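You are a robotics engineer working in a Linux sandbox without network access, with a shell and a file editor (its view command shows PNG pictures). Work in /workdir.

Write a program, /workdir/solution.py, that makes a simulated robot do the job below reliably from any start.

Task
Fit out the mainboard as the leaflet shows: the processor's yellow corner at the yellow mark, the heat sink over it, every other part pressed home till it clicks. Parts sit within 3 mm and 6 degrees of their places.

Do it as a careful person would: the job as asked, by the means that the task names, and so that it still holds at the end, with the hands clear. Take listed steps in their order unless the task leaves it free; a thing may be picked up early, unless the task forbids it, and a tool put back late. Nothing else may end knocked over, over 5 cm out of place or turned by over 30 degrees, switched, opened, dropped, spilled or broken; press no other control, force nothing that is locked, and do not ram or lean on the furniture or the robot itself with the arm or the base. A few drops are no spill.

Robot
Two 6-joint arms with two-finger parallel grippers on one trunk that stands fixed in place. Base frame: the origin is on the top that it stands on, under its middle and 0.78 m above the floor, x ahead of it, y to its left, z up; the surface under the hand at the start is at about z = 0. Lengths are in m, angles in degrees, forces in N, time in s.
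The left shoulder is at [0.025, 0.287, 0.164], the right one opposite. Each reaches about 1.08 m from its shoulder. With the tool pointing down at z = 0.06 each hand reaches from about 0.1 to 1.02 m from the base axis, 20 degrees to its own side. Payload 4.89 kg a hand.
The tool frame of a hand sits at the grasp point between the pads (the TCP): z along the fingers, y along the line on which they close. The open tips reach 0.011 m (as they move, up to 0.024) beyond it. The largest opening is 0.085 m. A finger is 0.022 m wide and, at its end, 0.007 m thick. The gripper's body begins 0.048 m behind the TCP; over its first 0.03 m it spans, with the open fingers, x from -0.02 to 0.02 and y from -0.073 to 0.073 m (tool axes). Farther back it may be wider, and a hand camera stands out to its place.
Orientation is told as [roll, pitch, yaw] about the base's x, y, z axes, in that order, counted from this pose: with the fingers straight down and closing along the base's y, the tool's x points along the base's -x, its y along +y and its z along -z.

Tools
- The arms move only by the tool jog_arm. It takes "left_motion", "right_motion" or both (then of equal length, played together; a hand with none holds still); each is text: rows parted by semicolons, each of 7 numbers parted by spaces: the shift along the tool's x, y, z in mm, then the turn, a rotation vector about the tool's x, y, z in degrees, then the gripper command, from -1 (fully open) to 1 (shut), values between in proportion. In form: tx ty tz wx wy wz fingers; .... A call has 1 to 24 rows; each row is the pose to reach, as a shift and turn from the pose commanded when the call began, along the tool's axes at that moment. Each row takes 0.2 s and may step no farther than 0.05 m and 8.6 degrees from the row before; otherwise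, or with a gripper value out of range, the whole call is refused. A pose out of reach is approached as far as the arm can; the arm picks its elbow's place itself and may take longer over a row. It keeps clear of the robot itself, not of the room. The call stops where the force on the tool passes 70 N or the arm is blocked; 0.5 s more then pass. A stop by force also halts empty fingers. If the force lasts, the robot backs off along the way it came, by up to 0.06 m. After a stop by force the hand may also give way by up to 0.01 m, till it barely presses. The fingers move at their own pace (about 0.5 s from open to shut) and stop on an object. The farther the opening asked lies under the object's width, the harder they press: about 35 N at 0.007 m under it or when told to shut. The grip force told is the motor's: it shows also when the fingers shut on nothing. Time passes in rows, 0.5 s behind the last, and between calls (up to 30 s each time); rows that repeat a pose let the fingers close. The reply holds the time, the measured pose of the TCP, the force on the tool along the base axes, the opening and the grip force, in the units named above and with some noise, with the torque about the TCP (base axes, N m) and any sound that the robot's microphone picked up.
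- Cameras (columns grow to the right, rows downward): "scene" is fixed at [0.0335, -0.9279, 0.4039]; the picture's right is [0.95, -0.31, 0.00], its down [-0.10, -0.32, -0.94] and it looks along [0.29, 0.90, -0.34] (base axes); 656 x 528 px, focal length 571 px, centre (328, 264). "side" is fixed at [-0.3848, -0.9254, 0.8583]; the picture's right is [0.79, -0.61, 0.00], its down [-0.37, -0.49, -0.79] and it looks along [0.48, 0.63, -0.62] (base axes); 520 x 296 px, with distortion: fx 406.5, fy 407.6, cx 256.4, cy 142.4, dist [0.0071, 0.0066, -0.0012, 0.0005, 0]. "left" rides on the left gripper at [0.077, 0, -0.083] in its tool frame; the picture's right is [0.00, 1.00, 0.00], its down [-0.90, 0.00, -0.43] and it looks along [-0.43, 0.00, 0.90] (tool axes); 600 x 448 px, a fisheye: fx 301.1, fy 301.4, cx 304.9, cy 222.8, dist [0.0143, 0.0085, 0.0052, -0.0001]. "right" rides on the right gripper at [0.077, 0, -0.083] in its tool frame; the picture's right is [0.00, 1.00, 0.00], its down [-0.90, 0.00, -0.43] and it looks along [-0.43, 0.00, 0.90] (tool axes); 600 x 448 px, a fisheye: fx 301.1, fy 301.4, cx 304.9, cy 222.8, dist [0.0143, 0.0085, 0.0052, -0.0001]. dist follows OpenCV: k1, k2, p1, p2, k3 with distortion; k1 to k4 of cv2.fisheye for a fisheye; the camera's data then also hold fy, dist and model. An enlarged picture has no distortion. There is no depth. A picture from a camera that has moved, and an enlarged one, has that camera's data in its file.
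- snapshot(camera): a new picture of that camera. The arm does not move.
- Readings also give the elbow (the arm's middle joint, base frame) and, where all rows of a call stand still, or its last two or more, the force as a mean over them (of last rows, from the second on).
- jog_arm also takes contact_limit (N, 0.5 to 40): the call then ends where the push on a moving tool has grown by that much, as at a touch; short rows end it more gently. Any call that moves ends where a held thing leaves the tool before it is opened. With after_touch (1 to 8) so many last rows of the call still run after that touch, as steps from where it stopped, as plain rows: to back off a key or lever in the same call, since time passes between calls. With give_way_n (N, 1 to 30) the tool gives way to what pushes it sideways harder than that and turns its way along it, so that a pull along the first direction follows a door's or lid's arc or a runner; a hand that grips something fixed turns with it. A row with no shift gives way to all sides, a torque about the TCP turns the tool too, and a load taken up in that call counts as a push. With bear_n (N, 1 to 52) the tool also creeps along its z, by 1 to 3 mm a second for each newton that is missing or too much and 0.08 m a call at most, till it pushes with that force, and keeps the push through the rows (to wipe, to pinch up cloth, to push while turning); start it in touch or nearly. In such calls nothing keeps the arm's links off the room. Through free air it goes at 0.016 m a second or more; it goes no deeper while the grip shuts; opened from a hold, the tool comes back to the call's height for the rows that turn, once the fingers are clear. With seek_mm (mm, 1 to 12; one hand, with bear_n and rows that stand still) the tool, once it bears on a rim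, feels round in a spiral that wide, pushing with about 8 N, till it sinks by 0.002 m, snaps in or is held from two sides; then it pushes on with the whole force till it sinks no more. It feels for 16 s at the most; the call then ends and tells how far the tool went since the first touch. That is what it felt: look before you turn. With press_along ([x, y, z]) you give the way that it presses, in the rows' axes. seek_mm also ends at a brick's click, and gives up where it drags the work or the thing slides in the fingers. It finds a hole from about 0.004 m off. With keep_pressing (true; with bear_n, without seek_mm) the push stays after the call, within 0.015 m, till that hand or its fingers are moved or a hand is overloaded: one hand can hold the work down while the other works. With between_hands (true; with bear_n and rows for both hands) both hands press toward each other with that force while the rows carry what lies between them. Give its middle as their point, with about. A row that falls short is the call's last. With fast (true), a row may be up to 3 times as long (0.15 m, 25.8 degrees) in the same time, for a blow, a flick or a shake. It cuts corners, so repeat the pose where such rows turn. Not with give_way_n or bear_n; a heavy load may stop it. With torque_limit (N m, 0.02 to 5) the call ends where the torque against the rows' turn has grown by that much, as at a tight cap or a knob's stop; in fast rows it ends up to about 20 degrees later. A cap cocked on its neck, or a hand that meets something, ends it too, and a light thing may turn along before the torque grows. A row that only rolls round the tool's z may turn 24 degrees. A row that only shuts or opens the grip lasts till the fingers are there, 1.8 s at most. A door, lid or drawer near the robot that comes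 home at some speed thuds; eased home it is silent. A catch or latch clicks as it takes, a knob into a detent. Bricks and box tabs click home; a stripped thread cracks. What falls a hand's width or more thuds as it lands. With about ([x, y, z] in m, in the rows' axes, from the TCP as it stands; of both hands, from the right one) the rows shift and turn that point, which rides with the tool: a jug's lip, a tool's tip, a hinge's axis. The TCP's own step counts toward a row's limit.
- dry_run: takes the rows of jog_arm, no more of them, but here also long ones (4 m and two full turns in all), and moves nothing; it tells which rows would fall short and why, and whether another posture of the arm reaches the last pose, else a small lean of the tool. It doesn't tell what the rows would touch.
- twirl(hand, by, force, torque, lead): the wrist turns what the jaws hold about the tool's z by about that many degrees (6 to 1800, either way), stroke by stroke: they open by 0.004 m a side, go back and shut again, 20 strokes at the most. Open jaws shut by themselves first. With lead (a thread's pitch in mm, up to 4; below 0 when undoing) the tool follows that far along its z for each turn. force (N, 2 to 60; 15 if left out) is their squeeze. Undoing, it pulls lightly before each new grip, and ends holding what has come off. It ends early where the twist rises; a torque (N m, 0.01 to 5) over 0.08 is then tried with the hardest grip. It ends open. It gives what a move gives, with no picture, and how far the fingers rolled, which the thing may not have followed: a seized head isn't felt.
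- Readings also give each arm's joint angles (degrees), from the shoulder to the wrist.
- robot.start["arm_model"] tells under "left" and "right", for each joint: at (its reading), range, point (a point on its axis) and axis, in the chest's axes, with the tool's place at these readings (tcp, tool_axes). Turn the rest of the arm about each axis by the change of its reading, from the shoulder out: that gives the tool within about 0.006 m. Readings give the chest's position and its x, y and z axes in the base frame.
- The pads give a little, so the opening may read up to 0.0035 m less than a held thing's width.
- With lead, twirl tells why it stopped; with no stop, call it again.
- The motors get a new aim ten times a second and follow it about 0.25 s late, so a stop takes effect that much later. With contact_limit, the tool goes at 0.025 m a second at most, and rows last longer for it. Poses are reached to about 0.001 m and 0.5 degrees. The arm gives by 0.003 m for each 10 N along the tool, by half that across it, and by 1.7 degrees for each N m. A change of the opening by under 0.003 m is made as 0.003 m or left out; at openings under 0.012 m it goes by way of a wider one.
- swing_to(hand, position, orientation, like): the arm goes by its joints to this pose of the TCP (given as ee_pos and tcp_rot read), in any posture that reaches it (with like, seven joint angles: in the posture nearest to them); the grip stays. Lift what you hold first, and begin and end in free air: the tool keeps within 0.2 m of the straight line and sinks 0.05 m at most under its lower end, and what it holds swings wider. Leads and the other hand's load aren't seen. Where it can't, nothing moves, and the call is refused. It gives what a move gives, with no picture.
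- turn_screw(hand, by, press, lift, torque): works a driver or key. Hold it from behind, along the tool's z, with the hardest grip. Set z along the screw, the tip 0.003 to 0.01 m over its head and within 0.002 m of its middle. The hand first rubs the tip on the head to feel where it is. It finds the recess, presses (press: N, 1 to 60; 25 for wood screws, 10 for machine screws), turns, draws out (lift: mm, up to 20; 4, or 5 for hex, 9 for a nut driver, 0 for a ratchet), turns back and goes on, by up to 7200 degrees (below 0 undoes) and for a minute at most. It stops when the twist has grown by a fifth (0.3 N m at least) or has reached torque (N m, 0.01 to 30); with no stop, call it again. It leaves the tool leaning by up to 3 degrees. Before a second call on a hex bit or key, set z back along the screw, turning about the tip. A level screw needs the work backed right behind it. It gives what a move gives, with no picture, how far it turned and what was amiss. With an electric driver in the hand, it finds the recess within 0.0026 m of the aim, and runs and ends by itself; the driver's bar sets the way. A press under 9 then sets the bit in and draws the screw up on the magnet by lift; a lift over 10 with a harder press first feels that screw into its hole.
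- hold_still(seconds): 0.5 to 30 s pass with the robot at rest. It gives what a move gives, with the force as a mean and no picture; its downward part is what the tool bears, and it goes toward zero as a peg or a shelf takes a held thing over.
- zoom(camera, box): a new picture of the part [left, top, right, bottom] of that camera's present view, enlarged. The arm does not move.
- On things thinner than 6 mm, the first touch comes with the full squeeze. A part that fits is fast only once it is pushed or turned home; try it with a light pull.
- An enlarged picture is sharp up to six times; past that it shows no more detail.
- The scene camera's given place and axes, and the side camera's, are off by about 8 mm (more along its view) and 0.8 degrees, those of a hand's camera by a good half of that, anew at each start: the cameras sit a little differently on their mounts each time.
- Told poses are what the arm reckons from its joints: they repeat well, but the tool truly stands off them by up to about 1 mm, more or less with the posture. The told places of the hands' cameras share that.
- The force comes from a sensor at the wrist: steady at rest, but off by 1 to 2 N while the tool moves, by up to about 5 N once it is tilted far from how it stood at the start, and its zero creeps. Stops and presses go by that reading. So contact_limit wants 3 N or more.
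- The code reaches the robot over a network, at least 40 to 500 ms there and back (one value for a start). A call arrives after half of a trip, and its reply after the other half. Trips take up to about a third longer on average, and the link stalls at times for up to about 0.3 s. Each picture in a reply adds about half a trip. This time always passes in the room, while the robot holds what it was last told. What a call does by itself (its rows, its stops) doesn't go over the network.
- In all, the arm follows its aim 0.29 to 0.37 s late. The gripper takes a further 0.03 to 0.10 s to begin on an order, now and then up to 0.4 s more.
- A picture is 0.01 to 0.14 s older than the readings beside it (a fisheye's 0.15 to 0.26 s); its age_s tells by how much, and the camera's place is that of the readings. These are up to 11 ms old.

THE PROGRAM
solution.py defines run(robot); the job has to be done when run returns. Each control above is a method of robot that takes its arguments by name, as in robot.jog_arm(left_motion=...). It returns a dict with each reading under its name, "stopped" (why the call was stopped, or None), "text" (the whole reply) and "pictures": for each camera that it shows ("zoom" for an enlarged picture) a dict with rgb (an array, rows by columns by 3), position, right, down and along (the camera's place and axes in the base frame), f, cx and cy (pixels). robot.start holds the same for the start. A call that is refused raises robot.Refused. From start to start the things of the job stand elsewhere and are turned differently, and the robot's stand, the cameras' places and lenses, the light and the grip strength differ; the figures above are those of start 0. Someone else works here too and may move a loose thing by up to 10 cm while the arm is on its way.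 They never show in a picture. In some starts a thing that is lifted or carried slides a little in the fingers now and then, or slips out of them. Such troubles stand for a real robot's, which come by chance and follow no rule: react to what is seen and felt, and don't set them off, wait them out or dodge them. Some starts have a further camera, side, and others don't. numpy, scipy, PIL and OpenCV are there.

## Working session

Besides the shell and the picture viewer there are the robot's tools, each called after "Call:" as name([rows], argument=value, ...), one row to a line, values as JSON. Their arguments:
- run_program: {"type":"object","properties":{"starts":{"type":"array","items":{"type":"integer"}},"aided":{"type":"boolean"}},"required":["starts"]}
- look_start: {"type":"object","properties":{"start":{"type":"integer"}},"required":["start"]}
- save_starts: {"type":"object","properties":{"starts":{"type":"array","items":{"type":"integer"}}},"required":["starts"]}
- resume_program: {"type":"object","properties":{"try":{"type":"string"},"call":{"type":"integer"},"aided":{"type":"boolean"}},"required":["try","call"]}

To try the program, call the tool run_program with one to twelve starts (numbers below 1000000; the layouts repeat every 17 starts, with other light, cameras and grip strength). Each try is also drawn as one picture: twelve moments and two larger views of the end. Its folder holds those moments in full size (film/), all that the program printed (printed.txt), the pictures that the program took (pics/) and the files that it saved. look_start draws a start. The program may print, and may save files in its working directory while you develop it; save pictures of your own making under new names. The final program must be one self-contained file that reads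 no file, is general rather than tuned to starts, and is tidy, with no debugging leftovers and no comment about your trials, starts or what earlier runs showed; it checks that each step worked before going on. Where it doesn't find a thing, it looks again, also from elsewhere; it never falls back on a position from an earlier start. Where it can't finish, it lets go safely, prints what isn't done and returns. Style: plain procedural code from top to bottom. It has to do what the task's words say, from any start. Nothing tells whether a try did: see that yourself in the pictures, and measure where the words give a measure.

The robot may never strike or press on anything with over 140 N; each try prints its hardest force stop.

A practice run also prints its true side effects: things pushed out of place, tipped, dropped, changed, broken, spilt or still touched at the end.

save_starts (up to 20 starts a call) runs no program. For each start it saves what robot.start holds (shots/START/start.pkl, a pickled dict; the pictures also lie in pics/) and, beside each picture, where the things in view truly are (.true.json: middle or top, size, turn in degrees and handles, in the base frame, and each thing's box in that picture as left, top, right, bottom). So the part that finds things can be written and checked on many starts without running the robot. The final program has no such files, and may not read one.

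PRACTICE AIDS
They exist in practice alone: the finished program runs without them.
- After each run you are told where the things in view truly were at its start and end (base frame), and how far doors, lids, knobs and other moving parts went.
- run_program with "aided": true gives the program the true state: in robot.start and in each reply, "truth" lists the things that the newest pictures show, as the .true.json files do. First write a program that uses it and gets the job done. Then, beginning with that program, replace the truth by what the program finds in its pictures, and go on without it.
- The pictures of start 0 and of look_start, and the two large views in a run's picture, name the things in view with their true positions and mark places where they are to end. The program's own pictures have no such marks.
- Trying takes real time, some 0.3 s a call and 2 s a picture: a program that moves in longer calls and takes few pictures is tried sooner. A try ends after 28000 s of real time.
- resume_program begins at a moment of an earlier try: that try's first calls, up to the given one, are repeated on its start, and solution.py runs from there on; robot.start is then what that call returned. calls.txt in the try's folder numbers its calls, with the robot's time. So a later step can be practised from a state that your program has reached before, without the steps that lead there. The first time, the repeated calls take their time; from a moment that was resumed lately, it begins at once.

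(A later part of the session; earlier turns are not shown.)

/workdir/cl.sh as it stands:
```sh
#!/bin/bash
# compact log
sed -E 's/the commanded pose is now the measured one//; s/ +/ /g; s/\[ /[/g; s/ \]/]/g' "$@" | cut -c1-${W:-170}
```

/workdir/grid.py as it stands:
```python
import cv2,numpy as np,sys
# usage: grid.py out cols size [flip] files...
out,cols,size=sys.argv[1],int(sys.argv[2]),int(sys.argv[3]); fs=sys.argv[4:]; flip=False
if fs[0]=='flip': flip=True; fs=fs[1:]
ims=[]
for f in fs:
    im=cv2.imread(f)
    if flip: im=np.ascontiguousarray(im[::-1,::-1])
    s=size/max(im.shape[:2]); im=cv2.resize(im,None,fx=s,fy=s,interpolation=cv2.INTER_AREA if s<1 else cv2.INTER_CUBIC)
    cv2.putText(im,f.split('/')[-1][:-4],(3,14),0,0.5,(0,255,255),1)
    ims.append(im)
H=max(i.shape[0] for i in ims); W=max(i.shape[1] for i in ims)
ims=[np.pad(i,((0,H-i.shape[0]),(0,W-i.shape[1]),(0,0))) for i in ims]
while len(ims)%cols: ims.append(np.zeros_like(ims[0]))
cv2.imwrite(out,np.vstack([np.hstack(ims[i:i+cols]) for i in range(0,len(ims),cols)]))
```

```bash
cd /workdir && cat src/h_find.py
```

```text
# ---------------------------------------------------------------- finding things

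MAT = np.array([92.0, 130, 166])
PALETTE = [("mat", MAT), ("mat", (45, 68, 92)), ("black", (35, 37, 41)), ("black", (55, 57, 60)), ("grey", (96, 101, 107)),
           ("pale", (145, 152, 156)), ("pale", (195, 212, 226)), ("cream", (180, 178, 158)), ("orange", (225, 118, 42)),
           ("orange", (130, 65, 22)), ("yellow", (200, 165, 60)), ("yellow", (70, 54, 16)), ("blue", (18, 42, 90)),
           ("blue", (55, 95, 165)), ("blue", (65, 82, 165)), ("blue", (50, 62, 101)), ("red", (150, 62, 58)), ("red", (66, 40, 42)),
           ("green", (40, 94, 64)), ("green", (88, 123, 99))]
TINTS = ["unseen", *dict(PALETTE)]
UPRIGHT, ON_SIDE, ON_END, UPSIDE_DOWN, LEANING = np.eye(4), turn(EY, 90), turn(EX, 90), turn(EY, 180), turn(EY, 25)


def look(tints, body, attitudes=(UPRIGHT,), more="", rim=False, swing=180):
    """How a thing stands out: the tints and the shape of its outline, how it may lie, and its other tints.

    With rim, the first piece is a plain border on which other things may lie. swing is how far it may be turned.
    """
    shape = make_shape(body, max(1.2, np.ptp(np.vstack(body), axis=0).max() / 30))
    return dict(tints=[TINTS.index(tint) for tint in tints.split()], shape=shape, attitudes=attitudes, rim=rim, swing=swing,
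                all_tints=[TINTS.index(tint) for tint in (tints + " " + more).split()])


def pieces_of(kind_name, count):
    return KINDS[kind_name]["shape"]["pieces"][:count]


ANY_FACE = (UPRIGHT, ON_SIDE, ON_END, UPSIDE_DOWN)
# In the order in which they are looked for: what has been found no longer misleads the search for the rest.
LOOKS = {
    "board": look("cream green blue black pale grey", [box(-162, 92, -138, 154, 0, 8), box(-150, 80, -114, 130, 8, 12)],
                  more="yellow", rim=True),
    "leaflet": look("cream pale grey green", pieces_of("leaflet", 2), more="black blue red orange yellow",
                    rim=True, swing=60),
    "round heat sink": look("pale black orange grey cream", [block(0, 0, 96, 96, 0, 3), block(0, 0, 56, 56, 27, 32)],
                            more="yellow", rim=True),
    "blue card": look("blue", pieces_of("blue card", 2)[1:], (ON_SIDE, inverse(ON_SIDE)), "pale"),
    "yellow card": look("yellow", pieces_of("yellow card", 2), (ON_SIDE, inverse(ON_SIDE)), "pale cream"),
    "tray": look("grey", pieces_of("tray", 1)),
    "rack": look("pale grey red black", pieces_of("rack", 1), rim=True),
    "holder": look("pale grey", pieces_of("holder", 1)),
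    "memory stick": look("red", [block(10, 0, 113, 5.2, 9, 35.6)], (ON_END, inverse(ON_END)), "black green pale"),
    "fan": look("black grey blue pale", pieces_of("fan", 1)),
    "chipset heat sink": look("yellow", [block(0, 0, 34, 34, 0, 18)], ANY_FACE, "black"),
    "regulator heat sink": look("blue", [block(0, 0, 14, 42, 0, 24)], ANY_FACE, "black"),
    "processor": look("pale green yellow", pieces_of("processor", 2), (UPRIGHT, LEANING), "black"),
    "push pin": look("orange", [cone(7, 7, 10, 24, sides=12), cone(5.5, 5.5, 0, 10, sides=12)], (ON_SIDE, UPSIDE_DOWN), "pale"),
    "coin cell": look("pale", [cone(10, 10, 0, 3.2, sides=12)], (UPRIGHT, LEANING), "black"),
    "beeper": look("black", [cone(7, 7, 0, 12, sides=12), cone(2.4, 2.4, -5.5, 0, sides=8)], (ON_SIDE, UPSIDE_DOWN), "pale"),
}
FIXTURES = ("board", "tray", "rack", "holder")
gains = dict(left=np.ones(3), right=np.ones(3))  # by hand: what brings the mat to its usual colour
handled, dropped = set(), set()  # the names of the parts that have been in a hand, and that have left it unawares
PITCH = 2.0


def steady_attitudes(name):
    """How a part can be laid on the bench."""
    return [attitude for attitude in LOOKS[things[name]["kind"]]["attitudes"] if attitude[2, 2] > -0.5 and attitude is not LEANING]


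def set_gains(hand, views):
    colours = np.vstack([view["rgb"][::8, ::8].reshape(-1, 3) for view in views]).astype(float)
    red, green, blue = colours.T
    gains[hand] = MAT / np.median(colours[(blue > 1.4 * red) & (green > 1.2 * red) & (green > 50)], axis=0)


def hue_space(rgb):
    red, green, blue = np.moveaxis(np.log(np.asarray(rgb, np.float32) + 15), -1, 0)
    return np.stack([red - green, blue - green, 0.33 * green], axis=-1)


def tints_of(view):
    """The tint of each pixel; none where the robot hides the bench."""
    if "tints" not in view:
        hues = hue_space(cv2.GaussianBlur(view["rgb"], (0, 0), 0.8) * gains[view["hand"]])
        nearest = cKDTree(hue_space([rgb for _, rgb in PALETTE])).query(hues)[1]
        view["tints"] = np.array([TINTS.index(tint) for tint, _ in PALETTE], np.uint8)[nearest]
        size, eye = view["tints"].shape[::-1], view["pose"][:3, 3]
        ways = rays(view, level_grid((4, 4), size, 0, 8)[..., :2])
        own = np.vstack([view["arms"], FOOT, carried(view["tool"], finger_solids(view["opening"], view["opening"]))])
        blocked = behind(own, eye + ways.reshape(-1, 3) * eye[2] / np.maximum(-ways.reshape(-1, 3)[:, 2:], 0.2), eye)
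        view["tints"][cv2.resize(blocked.reshape(ways.shape[:2]).astype(np.float32), size) > 0.1] = 0
    return view["tints"]


def unexplained(view, name):
    """The view's tints without those of the other known things. A part that has been handled may lie on the board."""
    tints = tints_of(view).copy()
    for other, thing in things.items():
        seen = LOOKS[thing["kind"]]
        skipped = other == name or in_hand(other) or other == "board" and name in handled
        for number, piece in enumerate([] if skipped else seen["shape"]["pieces"]):
            area = silhouette(view, thing["pose"], piece)
            if area.any():
                area = cv2.dilate(area, np.ones((5, 5))) > 0
                own = [n for n in seen["all_tints"] if n < TINTS.index("orange") or number > 0 or not seen["rim"]]
                tints[area] = np.where(np.isin(tints[area], own), TINTS.index("mat") * (thing["kind"] in FIXTURES), tints[area])
    return tints


def outline_view(view, name):
    """The view with only the outline of what has this thing's tints."""
    tints = unexplained(view, name)
    slit = 2 * int(1.6 * view["f"] / view["pose"][2, 3]) + 1
    marked = np.isin(tints, LOOKS[things[name]["kind"]]["tints"]).astype(np.float32)
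    marked = cv2.morphologyEx(marked, cv2.MORPH_CLOSE, cv2.getStructuringElement(cv2.MORPH_ELLIPSE, (slit, slit)))
    marked[tints == 0] = np.nan
    return dict(view, outline=marked, edges=4 * cv2.GaussianBlur(marked, (7, 7), 1.5)[..., None])


def resting(form, attitude):
    """The pose in which a shape lies on the bench in this attitude, with its middle over the origin."""
    corners = apply(attitude, form["corners"])
    low, high = corners.min(axis=0), corners.max(axis=0)
    return shift(*-(low + high)[:2] / 2, -low[2]) @ attitude


def likely_poses(kind_name, outlines, low, high, floor):
    """For the few places at this height where the thing's outline best covers its tints: the poses to try there."""
    grid = level_grid(low, high, floor + 10, PITCH)
    seen = []
    for view in outlines:
        pixels = project(view, grid)
        seen.append(np.where(in_picture(view, pixels), sample(view["outline"], pixels), np.nan))
    plan = (np.nansum(2 * np.array(seen) - 1, axis=0) / (np.isfinite(seen).sum(axis=0) + 0.3)).astype(np.float32)
    form, radius = LOOKS[kind_name]["shape"], KINDS[kind_name]["radius"]
    half, rim = int(radius / PITCH) + 8, 2 * int(np.clip(radius / 10, 2, 6)) + 1
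    poses, responses, turns = [], [], np.array(HANDLING.get(kind_name, {}).get("turns", [UPRIGHT]))
    for attitude in LOOKS[kind_name]["attitudes"]:
        for yaw in np.arange(-LOOKS[kind_name]["swing"], LOOKS[kind_name]["swing"], 30 if radius < 28 else 15 if radius < 60 else 7.5):
            pose = turn(EZ, yaw) @ resting(form, attitude)
            if all(np.abs(pose @ turns - other)[:, :3, :3].max(axis=(1, 2)).min() > 0.01 for other in poses):
                inside = np.zeros((2 * half + 1, 2 * half + 1), np.float32)
                corners = (apply(pose, form["corners"])[:, :2] / PITCH + half) * 16
                cv2.fillConvexPoly(inside, cv2.convexHull(corners.astype(np.int32)), 1, shift=4)
                around = cv2.dilate(inside, np.ones((rim, rim))) - inside
                poses.append(pose)
                responses.append(cv2.filter2D(plan, -1, inside / inside.sum() - around / around.sum(),
                                              borderType=cv2.BORDER_CONSTANT).ravel())
    responses, spots, places = np.array(responses), grid.reshape(-1, 3)[:, :2], []
    while len(places) < 3 and responses.max() > 0.25:
        near = np.flatnonzero(np.linalg.norm(spots - spots[responses.max(axis=0).argmax()], axis=1) < 0.6 * radius + 5)
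        values, best = responses[:, near].max(axis=1), near[responses[:, near].argmax(axis=1)]
        places.append([shift(*spots[best[n]], floor) @ poses[n] for n in np.argsort(-values)[:12] if values[n] > 0.75 * values.max()])
        responses[:, near] = 0
    return places


def sunk_in(kind_name, pose):
    """How deep a loose part would be inside the bench or a fixture's plate in this pose."""
    below = np.vstack([ROOM[:1]] + [solids_of(name)[:1] for name in FIXTURES if name in things])
    return -gap(carried(pose, KINDS[kind_name]["solids"]), below, 1)


def raised(kind_name, pose):
    """The pose lifted till the thing is no longer inside a fixture."""
    below = np.vstack([ROOM[:1]] + [solids_of(name) for name in FIXTURES if name in things])
    while kind_name in HANDLING and gap(carried(pose, KINDS[kind_name]["solids"]), below, 1) < -0.3:
        pose = shift(z=0.5) @ pose
    return pose


def best_views(views, points, count):
    """The views that show a good part of these points from nearest by."""
    views = [view for view in views if in_picture(view, project(view, points), 10).mean() > 0.25]
    return sorted(views, key=lambda view: np.linalg.norm(view["pose"][:3, 3] - points.mean(axis=0)))[:count]


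def silhouette(view, pose, piece):
    """The pixels that a convex piece covers."""
    area, corners = np.zeros(view["rgb"].shape[:2], np.uint8), apply(pose, piece)
    corners = corners[apply(inverse(view["pose"]), corners)[:, 2] > 20]
    if len(corners) > 2:
        cv2.fillConvexPoly(area, cv2.convexHull(project(view, corners).round().astype(np.int32)), 1)
    return area


def filled(kind_name, pose, outlines):
    """The share of a thing's silhouette that shows its tints."""
    inside = np.concatenate([view["outline"][silhouette(view, pose, piece) > 0]
                             for view in outlines for piece in LOOKS[kind_name]["shape"]["pieces"]])
    return np.nansum(inside) / (np.isfinite(inside).sum() + 1)


def try_pose(name, pose, views, outlines, level=True, rough=True):
    """Fits the thing from this pose on: if that is rough, first by its outline; then by all its edges.

    With level, it keeps its height and doesn't tilt. Gives a score and the pose.
    """
    kind_name = things[name]["kind"]
    form, size = LOOKS[kind_name]["shape"], max(1.0, KINDS[kind_name]["radius"] / 45)
    centre, count = apply(pose, KINDS[kind_name]["middle"]), 5 if size < 2 else 10
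    views, outlines = (best_views(some, apply(pose, form["points"]), count) for some in (views, outlines))
    if not views:
        return 0.0, pose
    free = np.array([1, 1, not level, not level, not level, 1])
    pose, covered = fit_edges(form, pose, outlines, rough * free * [4, 4, 2, 5, 5, 10],
                              (6 * size, 4 * size, 3 * size, 2 * size, 2) if rough else (2,), shift(*centre))
    grain = max(0.5, 1.2 * np.linalg.norm(views[-1]["pose"][:3, 3] - centre) / views[-1]["f"])
    pose, score = fit_edges(KINDS[kind_name]["shape"], pose, views, free * [1, 1, 1, 2, 2, 2], (1.5 * size, 1.2, grain), shift(*centre))
    likely = 1 if level else np.interp(sunk_in(kind_name, pose), (2, 10), (0.9, 0.6))
    return (score + 0.5 * covered) * min(1.0, filled(kind_name, pose, outlines) / 0.45) * likely, pose


def usual_poses(kind_name):
    """The poses of a part in those of its stands that no other part takes."""
    fixture, places = HANDLING.get(kind_name, {}).get("stands", (None, []))
    taken = [middle_of(other) for other in things if things[other]["kind"] == kind_name]
    return [pose for pose in things[fixture]["pose"] @ np.array(places)
            if np.linalg.norm(apply(pose, KINDS[kind_name]["middle"]) - taken, axis=1).min() > 8] if fixture in things else []


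def find(name, kind_name, views, low, high, least=0.45, fallen=False):
    """Looks for a thing in this part of the bench, and notes where it is. Tells whether it was found.

    What has fallen may lie on top of other things, and aslant.
    """
    before, loose = things.get(name), kind_name in HANDLING
    things[name] = dict(kind=kind_name, pose=shift(z=-1000))
    views = [with_covers(view, name) for view in views]
    outlines = [outline_view(view, name) for view in views]
    tried = [(1.3 * score, pose) for score, pose in (try_pose(name, start, views, outlines) for pose in usual_poses(kind_name)
                                                     for start in [pose] + round_about(pose) * bool(before))]
    sure = max([0.0] + [score for score, _ in tried]) > 0.9
    tried += [try_pose(name, before["pose"], views, outlines, not loose, rough) if before else (0.0, UPRIGHT) for rough in (True, False)]
    for floor in [] if sure else [0, 14, 30, 50] if fallen else [0]:
        for number, poses in enumerate(likely_poses(kind_name, outlines, low, high, floor)):
            if number + floor == 0 or max(score for score, _ in tried) < 0.7:
                tried += [try_pose(name, raised(kind_name, pose), views, outlines, level)
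                          for pose in poses for level in {not floor, not loose}]
    for _, pose in sorted(tried, key=lambda entry: -entry[0])[:3 * (fallen and not sure)]:
        centre = shift(*apply(pose, KINDS[kind_name]["middle"]))
        tried += [try_pose(name, centre @ turn(spin[:3, 0], tilt) @ inverse(centre) @ pose, views, outlines, False)
                  for spin in SPINS[::3] for tilt in (20, 45)]
    score, things[name]["pose"] = max(tried, key=lambda entry: entry[0])
    DEBUG("find", name, tried)
    if score < least:
        del things[name]
        things.update({name: before} if before else {})
    return score >= least


def changes_since(firsts):
    """Takes these pictures again. In the new ones, what looks as it did before counts as bare mat."""
    views = []
    for first in sorted(firsts, key=lambda view: view["hand"] != now["hand"]):
        opening_asked[first["hand"]] = WIDEST
        if travel(first["hand"], first["tool"]) is None:
            view = zoom(first["hand"], first["subject"])
            pixels = level_grid((0, 0), view["rgb"].shape[1::-1], 0, 1)[..., :2]
            before = sample(first["rgb"], project(first, on_level(view, pixels, 12)))
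            change = hue_space(cv2.GaussianBlur(view["rgb"], (0, 0), 1.2)) - hue_space(cv2.GaussianBlur(before, (0, 0), 1.2))
            changed = np.linalg.norm(change - np.median(change, axis=(0, 1)), axis=2) > 0.12
            changed = cv2.morphologyEx(changed.astype(np.uint8), cv2.MORPH_OPEN, np.ones((3, 3)))
            changed = cv2.morphologyEx(changed, cv2.MORPH_CLOSE, np.ones((7, 7)))
            tints_of(view)[(changed == 0) & (tints_of(view) > 0)] = TINTS.index("mat")
            DEBUG("change", view, before, changed)
            views.append(view)
    return views


def bench_area():
    """The corners of the part of the bench that belongs to this job."""
    y = things["board"]["pose"][1, 3] if "board" in things else 0
    return np.array([-20, y - 560]), np.array([790, y + 590])


COUNTS = {kind_name: max(1, [step[0] for step in JOB].count(kind_name)) for kind_name in LOOKS}
NAMES = {kind_name + f" {n + 1}" * (count > 1): kind_name for kind_name, count in COUNTS.items() for n in range(count)}
```

```bash
cd /workdir && cat src/h_calib.py | head -130; ./cl.sh runs/021_start3/log.txt | grep -n -A60 "INDUCED memory" | head -120
```

```text
# ---------------------------------------------------------------- finding out how the hands' cameras sit


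def level_grid(low, high, z, pitch):
    """Points on a level, in rows by y and columns by x."""
    x, y = np.meshgrid(np.arange(low[0], high[0], pitch), np.arange(low[1], high[1], pitch))
    return np.dstack([x, y, np.full(x.shape, float(z))])


def features(view, grid):
    """Marked spots in the picture as it would be from straight above: places on the grid, descriptions, pixels."""
    pixels = project(view, grid).astype(np.float32)
    grey = cv2.cvtColor(sample(view["rgb"], pixels), cv2.COLOR_RGB2GRAY)
    sift = cv2.SIFT_create(3000, contrastThreshold=0.02)
    spots = {spot.pt: cv2.KeyPoint(*spot.pt, spot.size, 0, spot.response, spot.octave)
             for spot in sift.detect(grey, in_picture(view, pixels, 8).astype(np.uint8))}
    spots, descriptions = sift.compute(grey, list(spots.values()))
    places = np.array([spot.pt for spot in spots]).reshape(-1, 2) - 0.25
    return places, descriptions, sample(pixels, places)


def feature_tracks(views, centre):
    """Rows of a spot's number, a view's number and the pixel, for spots of the first view that others show too."""
    grid = level_grid(centre - 100, centre + 100, centre[2], 0.22)
    (places, descriptions, pixels), *others = [features(view, grid) for view in views]
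    rows = [[n, 0, *pixel] for n, pixel in enumerate(pixels)]
    for number, other in enumerate(others, 1):
        for best, second in cv2.BFMatcher().knnMatch(descriptions, other[1], k=2):
            if best.distance < 0.7 * second.distance and np.linalg.norm(places[best.queryIdx] - other[0][best.trainIdx]) < 120:
                rows.append([best.queryIdx, number, *other[2][best.trainIdx]])
    rows = np.array(rows)
    spot = rows[:, 0].astype(int)
    return rows[np.bincount(spot)[spot] >= 4]


def ray_misses(guess, tools, seen_in, ways, spot, weight):
    """By how much the rays to each spot miss their common point.

    The guess holds how the camera sits, and how far the tool stood off its reading at each view.
    """
    poses, offsets = tools @ CAMERA @ from_step(guess[:6]), guess[6:].reshape(-1, 3)
    eyes, ways = (poses[:, :3, 3] + offsets)[seen_in, :, None], poses[seen_in, :3, :3] @ ways[:, :, None]
    across = (np.eye(3) - ways * ways.transpose(0, 2, 1)) * np.sqrt(weight)[:, None, None]
    normal, side = np.zeros((spot.max() + 1, 3, 3)), np.zeros((spot.max() + 1, 3, 1))
    np.add.at(normal, spot, across @ across)
    np.add.at(side, spot, across @ across @ eyes)
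    points = np.linalg.solve(normal + 1e-12 * np.eye(3), side)
    return np.r_[(across @ (points[spot] - eyes)).ravel(), 0.3 * offsets.ravel()]


def fit_mount(views, centre):
    """How the camera sits, from views of the board; None where they don't agree."""
    rows = feature_tracks(views, centre)
    if len(rows) < 150:
        return None
    spot, seen_in = np.unique(rows[:, 0], return_inverse=True)[1], rows[:, 1].astype(int)
    ways = np.array([rays(dict(views[n], pose=np.eye(4)), pixel) for n, pixel in zip(seen_in, rows[:, 2:])])
    tools, guess, weight = np.array([view["tool"] for view in views]), np.zeros(6 + 3 * len(views)), np.ones(len(rows))
    for tolerance in (3, 1, 0.5, 0.3, 0.3):
        fit = least_squares(ray_misses, guess, args=(tools, seen_in, ways, spot, weight), max_nfev=6)
        guess, miss = fit.x, np.linalg.norm(fit.fun.reshape(-1, 3)[:len(rows)], axis=1) / np.sqrt(weight)
        weight = 1 / (1 + (miss / tolerance) ** 2) ** 2
    DEBUG("mount", guess[:6], len(rows), np.median(miss), np.abs(guess[6:]).max())
    return CAMERA @ from_step(guess[:6]) if np.median(miss) < 0.25 else None


PAD_OUTLINE = [(side * x + 0.1, tip_ahead(WIDEST) + z) for side in (-1, 1)
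               for x, z in ((11, -37), (11, -3.5), (9, -0.5), (7, 0.5))]
OPEN_PADS = make_shape([np.array([[x, side * y, z] for x, z in PAD_OUTLINE for y in (42.5, 49)]) for side in (-1, 1)], 0.7)


def tied_to_fingers(camera, views):
    """Shifts the camera so that the open fingers are where these pictures show them."""
    seen = [dict(view, pose=camera, covers=[]) for view in views]
    pose, score = fit_edges(OPEN_PADS, np.eye(4), seen, (2, 2, 2, 0, 0, 0), (3, 2, 1.2, 0.7, 0.5))
    DEBUG("fingers", pose[:3, 3], score)
    return inverse(pose) @ camera if score > 0.4 else camera


# From where the board is looked at: the point aimed at, counted from its middle, the distance, slant and azimuth.
BOARD_VIEWS = [(0, 0, 290, 5, 180), (-70, 60, 220, 25, 140), (50, 70, 185, 25, 100), (0, 0, 210, 35, 70),
               (40, -40, 280, 5, 40), (-20, 0, 180, 10, 110), (0, 0, 180, 25, 180), (-50, -50, 300, 30, 160),
               (-60, -70, 200, 40, 220), (60, -60, 240, 20, 260), (-30, 40, 180, 10, 300), (0, 0, 260, 25, 325)]


def calibrate(hand, centre, wide_views):
    """Finds out how this hand's camera sits. Tells whether that worked."""
    side, views = 1 if hand == "right" else -1, []
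    for x, y, distance, slant, azimuth in BOARD_VIEWS:
        if travel(hand, aimed_at(centre + [x, side * y, 0], distance, slant, side * azimuth)) is None:
            views.append(zoom(hand, ball(centre, 90 if views else 105)))
            DEBUG("save", f"cal_{hand}{len(views):02d}", views[-1])
    camera = fit_mount(views, centre) if len(views) > 4 else None
    if camera is not None:
        mount[hand] = tied_to_fingers(camera, wide_views)
    return camera is not None


# Over which points the right hand looks at the bench; the left one looks at their mirror images.
STATIONS = [(640, -480), (640, -310), (490, -100), (490, -290), (490, -480), (340, -480), (340, -290), (340, -100),
            (170, -100), (180, -280), (200, -480)]


def survey(hand, aside=0):
    """Pictures of this hand's half of the bench, from above; from points that lie so much aside of the usual ones."""
    views, opening_asked[hand] = [], WIDEST
    for x, y in STATIONS:
        centre = apply(MIRROR[hand], [x - aside / 2, y + aside, 0])
        patch = level_grid(centre - 130, centre + 131, 10, 65).reshape(-1, 3)
        tool = viewpoint(hand, patch, 390, slants=(0, 15, 30))
        if tool is not None and travel(hand, tool) is None:
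            views.append(zoom(hand, ball(centre, 200)))
    return views
91:[490] INDUCED memory stick 5 13 [300. 61. 100.]
92-[492] lost [300.2 61.3 99.6] F [-0.6 0.6 -0.1] w 0.0 
93-[492] TEXT: left joints allow a turn about the tool's z of: [220.0, -130.0]
94-[492] note put failed the held thing left the tool
95-[492] note TROUBLE memory stick 1 the held thing left the tool
96-[492] note searching memory stick 1 0
97-[509] 065_close_stick1 4 [0.74, 0.74, 0.74] at [278.7 76.8 15.9] up [-0.43 0.89 0.11] x [0.9 0.44 -0.04] TRUE- [-0.7 0.2 1.1] tilt 83
98-[523] 066_close_stick1 2 [0.8, 0.8, 0.8] at [278.4 77.2 15.7] up [-0.43 0.89 0.11] x [0.89 0.44 -0.07] TRUE- [-0.4 -0.2 1.3] tilt 83
99-[523] note HAND OVER right (2, 180, 0) [330. 0. 130. -45. 0. 0.] 4
100-[536] 067_pre_stick1 moved [-0.2 -0.8 0. 0.2 -0.4 0.1] score 0.46 TRUE- [-0.2 0.6 1.3] tilt 83
101-[540] down [234.4 51.3 39.4] F [0.1 -1.1 -0.4] w 40.0 
102-[541] shut [234.3 51.3 39.5] F [0.2 -1.2 -0.1] w 35.9 
103-[543] lifted [233.9 51.6 64.5] F [0.2 -0.7 -1.5] w 35.9 
104-[543] note load 1.4
105-[547] 068_hand_stick1 moved [-0. 0.5 -0.5 -0. 0.5 0.5] score 0.50 TRUE- [0.1 -0.6 2.2] tilt 45 before TRUE- [0. -0.1 1.7] tilt 45
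106-[553] 069_pre_stick1 moved [-0.4 -0. -0. -0. -0.1 -0.] score 0.22 TRUE- [0.5 -0.5 1.2] tilt 45
107-[553] note offer (1, 0, 0) not where it was
108-[556] 070_pre_stick1 moved [-0.2 -0.3 0.1 0.1 -0. 0.3] score 0.20 TRUE- [0.3 -0.3 1.1] tilt 45
109-[556] note offer (1, 0, 0) not where it was
110-[558] 071_pre_stick1 moved [-0.2 0.1 -0.1 -0. -0. 0.1] score 0.19 TRUE- [0.3 -0.7 1.2] tilt 45
111-[558] note offer (1, 0, 0) not where it was
112-[560] 072_pre_stick1 moved [-0.4 0.2 -0.1 -0. -0. 0.2] score 0.19 TRUE- [0.4 -0.8 1.2] tilt 45
113-[560] note offer (1, 0, 0) not where it was
114-[560] note setting down None [647.38 -367.62 2.6]
115-[568] !! jog right stopped in row 7 (right hand): the held thing left the tool; [] [412. -125. 124.] []
116-[568] lost [412. -125.4 123.6] F [-0.6 -0.9 1.1] w 0.0 stopped in row 7 (right hand): the held thing left the tool; 
117-[568] TEXT: right joints allow a turn about the tool's z of: [140.0, -200.0] | stopped in row 7 (right hand): the held thing left the tool; 
118-[580] 073_close_stick2 2 [1.45, 1.45, 1.45] at [234.1 239.4 26.1] up [-0. -0. 1.] x [0.98 0.2 0.] TRUE- [-1.1 -0.4 -0.1] tilt 0
119-[580] == PLAN memory stick 2 right (1, 0, 0) cost 0.89 to board [-5. -66. 14. 0. 0. 0.] cpu 160
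120-[598] 074_pre_stick2 moved [-0.4 -0.3 -0.1 0. 0.1 -0.1] score 0.64 TRUE- [-0.7 -0.1 0.1] tilt 0
121-[601] down [235. 239.4 53.3] F [0.2 -1.1 -0.3] w 14.8 
122-[602] shut [234.8 239. 53.4] F [0. 1.9 -0.2] w 5.2 
123-[604] lifted [234.7 238.3 78.] F [0.1 -0.4 -1.1] w 5.2 
124-[604] note load 0.8
125-[611] 075_hand_stick2 moved [-0.1 0. -0. -0. 0.1 0.] score 0.47 TRUE- [-1. -0.6 0.2] tilt 0 before TRUE- [-1.1 -0.6 0.2] tilt 0
126-[611] 076_seat_board moved [0.1 -0. -0. -0. 0. 0.] score 0.52
127-[615] touch [391.2 -116.2 64.4] F [0.5 -1. -0.9] w 5.2 touch [0.1 -0.4 5. -0.1 0.2 -0.1]
128-[616] press [391.2 -116.4 63.5] F [0.8 -1.9 6.4] w 5.2 
129-[616] light [391.2 -116.4 63.5] F [0.8 -1.9 6.4] w 5.2 [0.1 -0.6 4.1 -0.1 0.1 -0.1]
130-[618] press [391.3 -116.3 58.2] F [-1.5 -0.9 29.5] w 5.2 heard: snap 
131-[618] pressed [391.3 -116.3 58.2] F [-1.5 -0.9 29.5] w 5.2 heard: snap [0.7 -0.2 -1.2 0.2 -0.5 -0.1]
132-[620] open [391.3 -116.3 58.2] F [0.3 -0.3 0.2] w 14.8 
133-[622] !! jog right fell short [] [389. -118. 91.] []
134-[628] 077_seated_stick2 moved [-0.6 -0. 0.3 0.3 0.1 0.1] score 0.63 TRUE- [0. 0.2 1.] tilt 0
135-[628] note offset [0.12 -0.16 -0.9 0.49 -0.4 0.04]
136-[628] note DONE memory stick
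```

```bash
cd /workdir && ls runs/021_start3/ | grep -E "^0(6[5-9]|7[0-2])" ; python3 grid.py v/g.png 3 500 runs/021_start3/068_hand_stick1a.jpg runs/021_start3/069_pre_stick1a.jpg runs/021_start3/070_pre_stick1a.jpg
```

```text
065_close_stick1a.jpg
065_close_stick1a.pkl
065_close_stick1b.jpg
065_close_stick1b.pkl
065_close_stick1c.jpg
065_close_stick1c.pkl
065_close_stick1d.jpg
065_close_stick1d.pkl
066_close_stick1a.jpg
066_close_stick1a.pkl
066_close_stick1b.jpg
066_close_stick1b.pkl
067_pre_stick1a.jpg
067_pre_stick1a.pkl
068_hand_stick1a.jpg
068_hand_stick1a.pkl
069_pre_stick1a.jpg
069_pre_stick1a.pkl
070_pre_stick1a.jpg
070_pre_stick1a.pkl
071_pre_stick1a.jpg
071_pre_stick1a.pkl
072_pre_stick1a.jpg
072_pre_stick1a.pkl
```

```bash
cd /workdir && W=190 ./cl.sh runs/021_start4/log.txt | sed -n '/INDUCED beeper/,$p' | grep -v -E "^\[[0-9]+\] (down|shut|lifted|note load|open|press|light)" | head -90
```

```text
[303] INDUCED beeper 12 15 [311. -80. 99.]
[305] lost [311.4 -79.8 99.2] F [0.1 0. 0.7] w 0.0 
[305] TEXT: right joints allow a turn about the tool's z of: [220.0, -120.0]
[305] note put failed the held thing left the tool
[305] note TROUBLE beeper the held thing left the tool
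[305] note searching beeper 0
[321] find beeper [0.53, 0.53, 0.53]
[321] 029_close_beeper 4 [0.53, 0.53, 0.53] at [307.6 -76.2 16.3] up [-0.18 0.98 -0.01] x [-0.41 -0.08 -0.91] TRUE- [-0.6 1.2 2.7] tilt 90
[336] 030_close_beeper 2 [1.06, 1.0, 1.0] at [307.3 -75.1 19.] up [-0.23 0.97 0.] x [-0. 0. -1.] TRUE- [-0.3 0.1 0.] tilt 90
[336] note no move beeper
[346] 031_close_beeper 2 [0.86, 0.86, 0.86] at [307.3 -74.6 17.8] up [-0.22 0.98 0.02] x [0.14 0.01 0.99] TRUE- [-0.3 -0.4 1.2] tilt 90
[346] note no move beeper
[356] 032_close_beeper 2 [0.9, 0.9, 0.89] at [307.1 -74.5 18.] up [-0.23 0.97 0.] x [0.33 0.08 -0.94] TRUE- [-0.1 -0.5 1.] tilt 90
[356] note no move beeper
[356] note FAILED beeper
[372] 033_close_coincell 2 [1.55, 1.54, 1.54] at [280. -280.3 16.5] up [0. -0. 1.] x [1. 0.07 -0.] TRUE- [0. 0.3 0.5] tilt 0
[372] == PLAN coin cell left (1, 0, 0) cost 2.19 to board [-129. -26. 17. 0. 0. -75.] cpu 82
[388] 034_pre_coincell moved [0.1 0.7 -0.2 0. -0. -0.] score 0.78 TRUE- [-0.1 -0.4 0.7] tilt 0
[399] INDUCED coin cell 8 11 [269. -80. 69.]
[401] lost [269.3 -80. 69.1] F [-0.2 -0.2 -0.3] w 0.0 
[401] TEXT: left joints allow a turn about the tool's z of: [150.0, -200.0]
[401] note put failed the held thing left the tool
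[401] note TROUBLE coin cell the held thing left the tool
[401] note searching coin cell 0
[425] 039_close_coincell 4 [0.64, 0.64, 0.64] at [287.4 -75.7 22.3] up [0.44 -0.29 0.85] x [0.9 0.15 -0.41] TRUE- [-9.4 -3.3 11.7] tilt 0
[437] 040_close_coincell 2 [0.87, 0.85, 0.85] at [287.4 -71.4 19.7] up [0.37 -0.21 0.91] x [0.79 -0.45 -0.42] TRUE- [-9.4 -7.6 14.3] tilt 0
[437] note no move coin cell
[457] 041_close_beeper 2 [0.93, 0.92, 0.92] at [307.4 -75.3 18.3] up [-0.23 0.97 0.01] x [-0.19 -0.05 0.98] TRUE- [-0.4 0.3 0.7] tilt 90
[457] == PLAN beeper NONE cpu 112
[470] 042_close_coincell 2 [1.04, 0.95, 0.92] at [288.3 -87.8 21.7] up [-0.01 -0.42 0.91] x [-0.02 -0.91 -0.42] TRUE- [-10.3 8.8 12.3] tilt 0
[470] note searching coin cell 0
[486] 047_close_coincell 4 [0.72, 0.7, 0.69] at [279.1 -280.3 16.5] up [0. -0. 1.] x [0.95 -0.32 -0.] TRUE- [-1.1 201.3 17.5] tilt 0
[498] find coin cell [0.0, 0.0, 0.0]
[498] 048_close_coincell 2 [0.0, 0.0, 0.0] at [279.1 -280.3 16.5] up [0. -0. 1.] x [0.95 -0.32 -0.] TRUE- [-1.1 201.3 17.5] tilt 0
[504] find coin cell [0.42, 0.42, 0.41]
[504] 049_close_coincell 2 [0.42, 0.42, 0.41] at [279.1 -280.3 16.5] up [0. -0. 1.] x [-0.91 0.42 0.] TRUE- [-1.1 201.3 17.5] tilt 0
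[504] note searching coin cell 1
[516] 050_close_coincell 3 [0.69, 0.66, 0.65] at [391.4 -383.3 2.9] up [-0.41 0.5 0.76] x [-0.18 -0.86 0.48] TRUE- [-113.4 304.3 31.1] tilt 0
[527] 051_close_coincell 2 [0.7, 0.68, 0.63] at [377.5 -361.8 35.7] up [-0.26 -0.38 0.89] x [-0.38 -0.8 -0.46] TRUE- [-99.5 282.8 -1.7] tilt 0
[535] find coin cell [0.47, 0.47, 0.47]
[535] 052_close_coincell 2 [0.47, 0.47, 0.47] at [367.1 -346. 64.] up [0.54 0.09 0.84] x [0.84 -0.01 -0.54] TRUE- [-89.1 267. -30.] tilt 0
[535] note searching coin cell 2
[601] find coin cell [0.48, 0.43, 0.42]
[616] 074_close_coincell 2 [0.82, 0.75, 0.75] at [278.8 -65.2 21.8] up [0.58 0.01 0.82] x [0.68 -0.56 -0.47] TRUE- [-0.8 -13.8 12.2] tilt 0
[623] 075_close_coincell 2 [0.83, 0.75, 0.74] at [277.4 -78.2 33.9] up [0.11 -0.03 0.99] x [0.46 0.89 -0.03] TRUE- [0.6 -0.8 0.1] tilt 0
[623] note searching coin cell 3
[710] find coin cell [0.54, 0.52, 0.52]
[710] 076_close_coincell 2 [0.54, 0.52, 0.52] at [310.1 607.5 5.7] up [0.35 -0.23 0.91] x [0.75 -0.5 -0.42] TRUE- [-32.1 -686.5 28.3] tilt 0
[717] 077_close_coincell 2 [0.95, 0.95, 0.92] at [294.5 579.7 66.6] up [0. 0.96 0.29] x [-0.36 0.27 -0.89] TRUE- [-16.5 -658.7 -32.6] tilt 0
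[717] note FAILED coin cell
```

View /workdir/v/g.png

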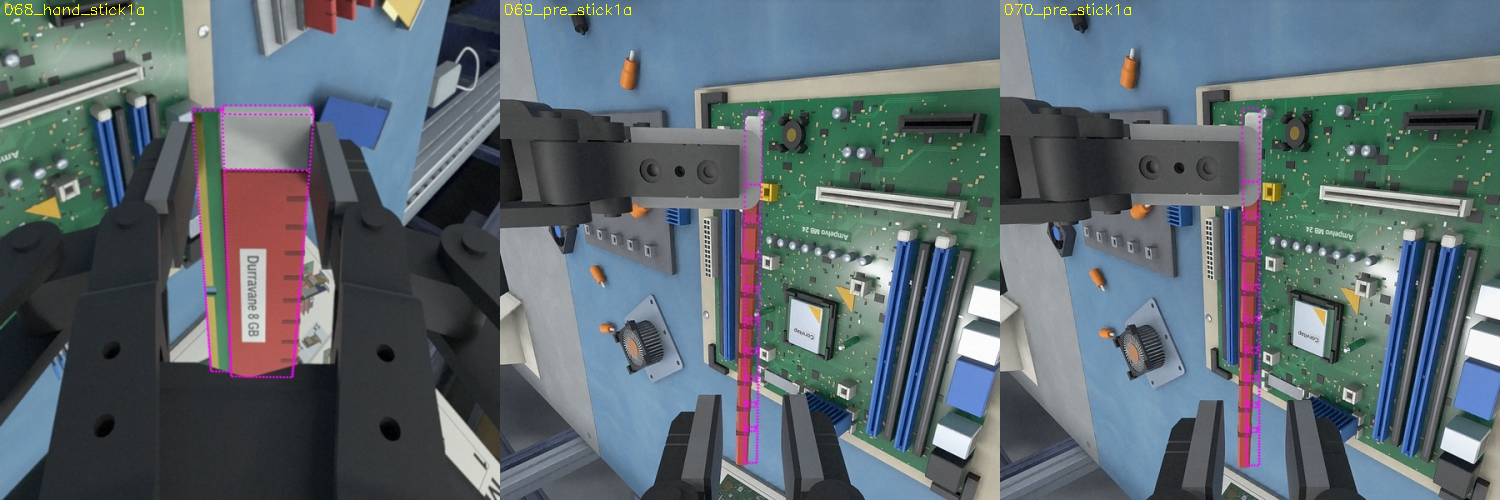

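```bash
cd /workdir && for f in runs/01[4-9]*/log.txt runs/02*/log.txt; do grep -B4 "\] lost" $f | grep -v INDUCED | grep -E "lost|lifted|!! jog" | sed "s|^|$(dirname $f | sed 's/runs.//') |" ; done | sed -E 's/ +/ /g' | cut -c1-150 | grep -v "^021" | head -50
```

```text
014_start0 [600] lifted [ 289.8 -273.2 63.8] F [ 0.1 -0.5 0.3] w 20.0 
014_start0 [602] !! jog left stopped in row 3 (left hand): the held thing left the tool; the commanded pose is now the measured one [] [ 282. -191. 71
014_start0 [602] lost [ 282.5 -191. 70.6] F [-0.6 -1.1 0.8] w 0.0 stopped in row 3 (left hand): the held thing left the tool; the commanded pose is no
016_start3 [223] lifted [ 280.4 -272.2 62.2] F [-0.5 0.3 -0.2] w 37.4 
016_start3 [226] !! jog left stopped in row 10 (left hand): the held thing left the tool; the commanded pose is now the measured one [] [384. -68. 69.
016_start3 [226] lost [384.5 -68.3 69.4] F [-0.5 0.8 0.1] w 0.0 stopped in row 10 (left hand): the held thing left the tool; the commanded pose is now
018_start8 [1590] !! jog left stopped in row 4 (left hand): the held thing left the tool; the commanded pose is now the measured one [] [337. 492. 54.
018_start8 [1590] lifted [336.9 492.1 54.1] F [ 0.2 -0.5 -0.9] w 0.0 stopped in row 4 (left hand): the held thing left the tool; the commanded pose is
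018_start8 [1590] lost [336.9 492.1 54.1] F [ 0.2 -0.5 -0.9] w 0.0 stopped in row 4 (left hand): the held thing left the tool; the commanded pose is n
018_start8 [1802] !! jog right fell short [] [248. 50. 121.] []
018_start8 [1803] !! jog right stopped in row 1 (right hand): the held thing left the tool; the commanded pose is now the measured one [] [255. 45. 11
018_start8 [1803] lost [255.2 45.1 110.6] F [-1. -0.7 -0.6] w 0.0 stopped in row 1 (right hand): the held thing left the tool; the commanded pose is n
```

```bash
cd /workdir && W=190 ./cl.sh runs/021_start5/log.txt | sed -n '/INDUCED/,$p' | grep -v -E "^\[[0-9]+\] (down|shut|lifted|note load|open|press|light|TEXT)" | head -90
```

```text
[48] INDUCED coin cell 5 10 [271. -245. 70.]
[51] lost [271.2 -245.1 69.7] F [-0.1 -0.3 -0.3] w 0.0 
[51] note put failed the held thing left the tool
[51] note TROUBLE coin cell the held thing left the tool
[51] note searching coin cell 0
[82] 007_close_coincell 4 [1.02, 1.01, 1.01] at [300.7 -264.1 5.7] up [-0.36 -0.22 0.91] x [-0.78 -0.46 -0.42] TRUE- [0.3 1.1 -3.7] tilt 0
[94] 008_close_coincell 2 [1.22, 1.07, 1.07] at [300.7 -263.8 1.6] up [-0. 0. 1.] x [-0.97 -0.23 -0.] TRUE- [0.3 0.8 0.4] tilt 0
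[94] == PLAN coin cell left (1, 0, 1) cost 3.61 to board [-129. -26. 17. 0. 0. 105.] cpu 10
[114] 009_pre_coincell moved [0.2 0.5 -0.1 0. 0. 0.] score 0.86 TRUE- [0.1 0.3 0.5] tilt 0
[128] 010_hand_coincell moved [0.1 -0.7 0.6 -1. -0.3 0.] score 0.56 TRUE- [-0.5 0.6 0.8] tilt 3 before TRUE- [-0.4 -0. 1.4] tilt 3
[128] 011_seat_board moved [0.7 0.2 -0. 0. -0. -0.1] score 0.57
[133] touch [266.8 -127.3 44.7] F [0. -0.2 1.8] w 19.6 touch [-0.7 -0.2 3.5 -0.2 0.2 0.]
[143] 012_seated_coincell moved [-0.3 0.6 -2.7 -0.3 0.2 0.] score 0.88 TRUE- [-0.4 0.4 0.7] tilt 0
[143] note offset [0.1 -0.09 0.76 -0.51 -0.02 0.]
[148] tips [266.5 -126.7 45.6] F [0.5 -0.3 1.7] w 0.0 touch 
[155] !! jog left fell short [] [266. -124. 76.] []
[163] 013_seated_coincell moved [-0.1 0.2 -0.8 0.7 0.5 0.1] score 0.83 TRUE- [-0.4 0.2 0.5] tilt 0
[163] note offset [0.03 0.13 -0.03 0.16 0.52 0.]
[163] note DONE coin cell
[171] 014_close_stick1 2 [1.11, 1.11, 1.11] at [239.3 83. 26.1] up [-0. 0. 1.] x [0.99 -0.14 0.] TRUE- [-1.3 1. -0.1] tilt 0
[171] == PLAN memory stick 1 left (1, 0, 1) cost 0.89 to board [-5. -66. 14. 0. 0. 0.] cpu 13
[177] 015_pre_stick1 moved [-0. 0.3 -0.1 -0.1 -0.2 -0.] score 0.70 TRUE- [-1.3 0.7 0.] tilt 0
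[192] INDUCED memory stick 9 13 [350. -100. 100.]
[195] lost [350.3 -100.6 100.1] F [0.3 -0.3 0.6] w 0.0 
[195] note put failed the held thing left the tool
[195] note TROUBLE memory stick 1 the held thing left the tool
[195] note searching memory stick 1 0
[229] 020_close_stick1 4 [0.84, 0.84, 0.84] at [354.2 -122.7 28.8] up [-0.06 1. 0.04] x [0.99 0.06 0.09] TRUE- [-1.2 8.7 -5.8] tilt 90
[245] 021_close_stick1 2 [0.92, 0.92, 0.91] at [353.4 -122.5 20.9] up [-0.06 1. 0.03] x [1. 0.06 -0.01] TRUE- [-0.4 8.5 2.1] tilt 90
[245] note no move memory stick 1
[259] 022_close_stick2 2 [1.32, 1.21, 1.2] at [242.3 109.6 26.1] up [-0. 0. 1.] x [0.99 -0.13 0.] TRUE- [-0.3 0.4 -0.1] tilt 0
[259] == PLAN memory stick 2 NONE cpu 31
[279] 023_close_stick3 2 [1.29, 1.29, 1.29] at [246.9 136.9 26.1] up [-0. 0. 1.] x [0.99 -0.14 0.] TRUE- [-0.9 0.1 -0.1] tilt 0
[279] == PLAN memory stick 3 NONE cpu 32
[286] 024_close_stick4 2 [1.26, 1.26, 1.26] at [250.3 163.4 26.] up [0. 0. 1.] x [0.99 -0.14 -0.] TRUE- [-1.3 0.6 -0.] tilt 0
[286] == PLAN memory stick 4 NONE cpu 34
[294] 025_close_stick2 2 [1.19, 1.19, 1.19] at [242.8 110.2 26.1] up [-0. 0. 1.] x [0.99 -0.14 0.] TRUE- [-0.8 -0.2 -0.1] tilt 0
[294] == PLAN memory stick 2 left (1, 0, 0) cost 0.89 to board [-5. -66. 14. 0. 0. 0.] cpu 35
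[301] 026_pre_stick2 moved [0.2 0.1 0. 0. 0.1 -0.] score 0.68 TRUE- [-1. -0.3 -0.1] tilt 0
[317] 027_hand_stick2 moved [-0.2 0. 0. -0. 0.3 0.1] score 0.50 TRUE- [-0.7 -0.1 -0.2] tilt 0 before TRUE- [-0.9 -0.1 -0.2] tilt 0
[317] 028_seat_board moved [0.3 0. -0. 0. 0. 0.] score 0.57
[322] touch [390.8 -166.6 65.9] F [0.1 -0.2 -0.4] w 5.3 touch [0.2 0.2 5.8 0.3 -0.1 -0.1]
[330] !! jog left fell short [] [389. -164. 89.] []
[338] 029_seated_stick2 moved [0.4 -0.1 0.1 -0.3 0.6 -0.] score 0.68 TRUE- [-1.5 0.5 0.2] tilt 0
[338] note offset [0.98 -0.06 -0.3 -0.43 0.02 -0.09]
[338] note DONE memory stick
[347] 030_close_yellowcard 2 [1.05, 1.05, 1.05] at [596.2 213.9 6.] up [0.72 -0.69 0.01] x [0.04 0.05 1.]
[347] == PLAN yellow card left (1, 90, 1) cost 4.54 to None [593. 300. 15. 101. -42. 101.] cpu 39
[354] 031_pre_yellowcard moved [0.4 -0.3 -0.1 0. 0.1 0.] score 0.81
[368] 032_hand_yellowcard moved [-0.3 0.1 -0.2 0.2 0.3 0.1] score 0.70
[372] touch [601.9 215.3 28.1] F [0.1 -0.2 1.1] w 2.1 touch [-0.8 0.3 -0.2 0.2 0.2 -0.1]
[383] 033_close_yellowcard 2 [1.0, 1.0, 1.0] at [609.8 270.8 6.6] up [0.71 -0.71 -0.01] x [0.05 0.04 1.]
[383] == PLAN yellow card left (1, 70, 0) cost 4.87 to board [-135. 72. 14. 0. 0. 0.] cpu 42
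[400] 034_pre_yellowcard moved [-0. -0.3 -0.2 -0.2 -0.2 0.4] score 0.77
[418] INDUCED yellow card 20 29 [376. 82. 190.]
[420] lost [375.9 82. 189.6] F [4.2 0.6 0.4] w 0.0 
[420] note put failed the held thing left the tool
[420] note TROUBLE yellow card the held thing left the tool
[420] note searching yellow card 0
[447] 039_close_yellowcard 4 [0.78, 0.78, 0.78] at [336.7 109.7 12.9] up [-0.97 -0.2 0.11] x [0.16 -0.22 0.96]
[462] 040_close_yellowcard 2 [1.05, 1.05, 1.05] at [336. 109.2 12.2] up [-0.98 -0.19 0.1] x [0.14 -0.23 0.96]
[484] 041_close_stick3 2 [1.15, 1.15, 1.14] at [245.9 136.8 26.1] up [-0. 0. 1.] x [0.99 -0.14 0.] TRUE- [-0.9 0.2 -0.1] tilt 0
[484] == PLAN memory stick 3 NONE cpu 60
[492] 042_close_stick4 2 [1.08, 1.08, 1.08] at [250.2 164.7 26.1] up [0. 0. 1.] x [0.99 -0.14 0.] TRUE- [-1.2 0.3 -0.1] tilt 3
[492] == PLAN memory stick 4 NONE cpu 62
[492] == PLAN yellow card left (2, 0, 0) cost 5.85 to None [640. 287. 15. 35. -85. 35.] cpu 63
[499] 043_pre_yellowcard moved [0.2 0.2 -0. 0.1 0.1 -0.2] score 0.77
[506] !! jog left stopped in row 1 (left hand): the force on the tool passed its limit at 70 N (the readings are from after the stop); [] [346. 94. 40.] []
[509] note TROUBLE yellow card missed
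[516] 044_close_yellowcard 2 [1.03, 1.03, 1.03] at [338.9 111.1 11.] up [-0.97 -0.22 0.01] x [0.08 -0.29 0.95]
[528] 045_close_stick4 2 [1.1, 1.1, 1.1] at [249.9 164.9 26.1] up [-0. 0. 1.] x [0.99 -0.13 0.] TRUE- [-0.9 0.1 -0.1] tilt 1
[528] == PLAN memory stick 4 NONE cpu 70
[536] 046_close_stick3 2 [1.14, 1.14, 1.14] at [245.8 137.1 26.1] up [-0. 0. 1.] x [0.99 -0.14 0.] TRUE- [-0.8 0.9 -0.1] tilt 0
[536] == PLAN memory stick 3 NONE cpu 72
[536] note no move yellow card
[546] 047_close_stick4 2 [1.14, 1.14, 1.14] at [250.3 164.5 26.1] up [-0. 0. 1.] x [0.99 -0.13 0.] TRUE- [-1.3 0.5 -0.1] tilt 1
[546] == PLAN memory stick 4 NONE cpu 75
[554] 048_close_stick3 2 [1.06, 1.06, 1.06] at [245.8 137.7 26.1] up [-0. 0. 1.] x [0.99 -0.14 0.] TRUE- [-0.8 0.3 -0.1] tilt 0
[554] == PLAN memory stick 3 NONE cpu 77
[563] 049_close_yellowcard 2 [1.06, 1.06, 1.06] at [338.6 111.2 11.2] up [-0.98 -0.22 0.] x [0.07 -0.29 0.95]
[576] 050_close_stick4 2 [1.13, 1.13, 1.13] at [250. 164.7 26.1] up [-0. 0. 1.] x [0.99 -0.13 0.] TRUE- [-1. 0.3 -0.1] tilt 1
[576] == PLAN memory stick 4 NONE cpu 85
[584] 051_close_stick3 2 [1.04, 1.04, 1.04] at [245.9 137.3 26.1] up [-0. 0. 1.] x [0.99 -0.14 0.] TRUE- [-0.9 0.7 -0.1] tilt 0
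[584] == PLAN memory stick 3 NONE cpu 87
[584] note no move yellow card
[594] 052_close_stick4 2 [1.19, 1.19, 1.19] at [250.1 164.7 26.] up [-0. 0. 1.] x [0.99 -0.13 0.] TRUE- [-1.1 0.3 -0.] tilt 1
[594] == PLAN memory stick 4 NONE cpu 90
[603] 053_close_stick3 2 [1.22, 1.22, 1.22] at [246.1 137.4 26.1] up [-0. 0. 1.] x [0.99 -0.14 0.] TRUE- [-1.1 0.6 -0.1] tilt 0
[603] == PLAN memory stick 3 NONE cpu 93
[612] 054_close_yellowcard 2 [1.03, 1.03, 1.03] at [338.6 111.2 11.4] up [-0.98 -0.22 0.] x [0.07 -0.3 0.95]
```

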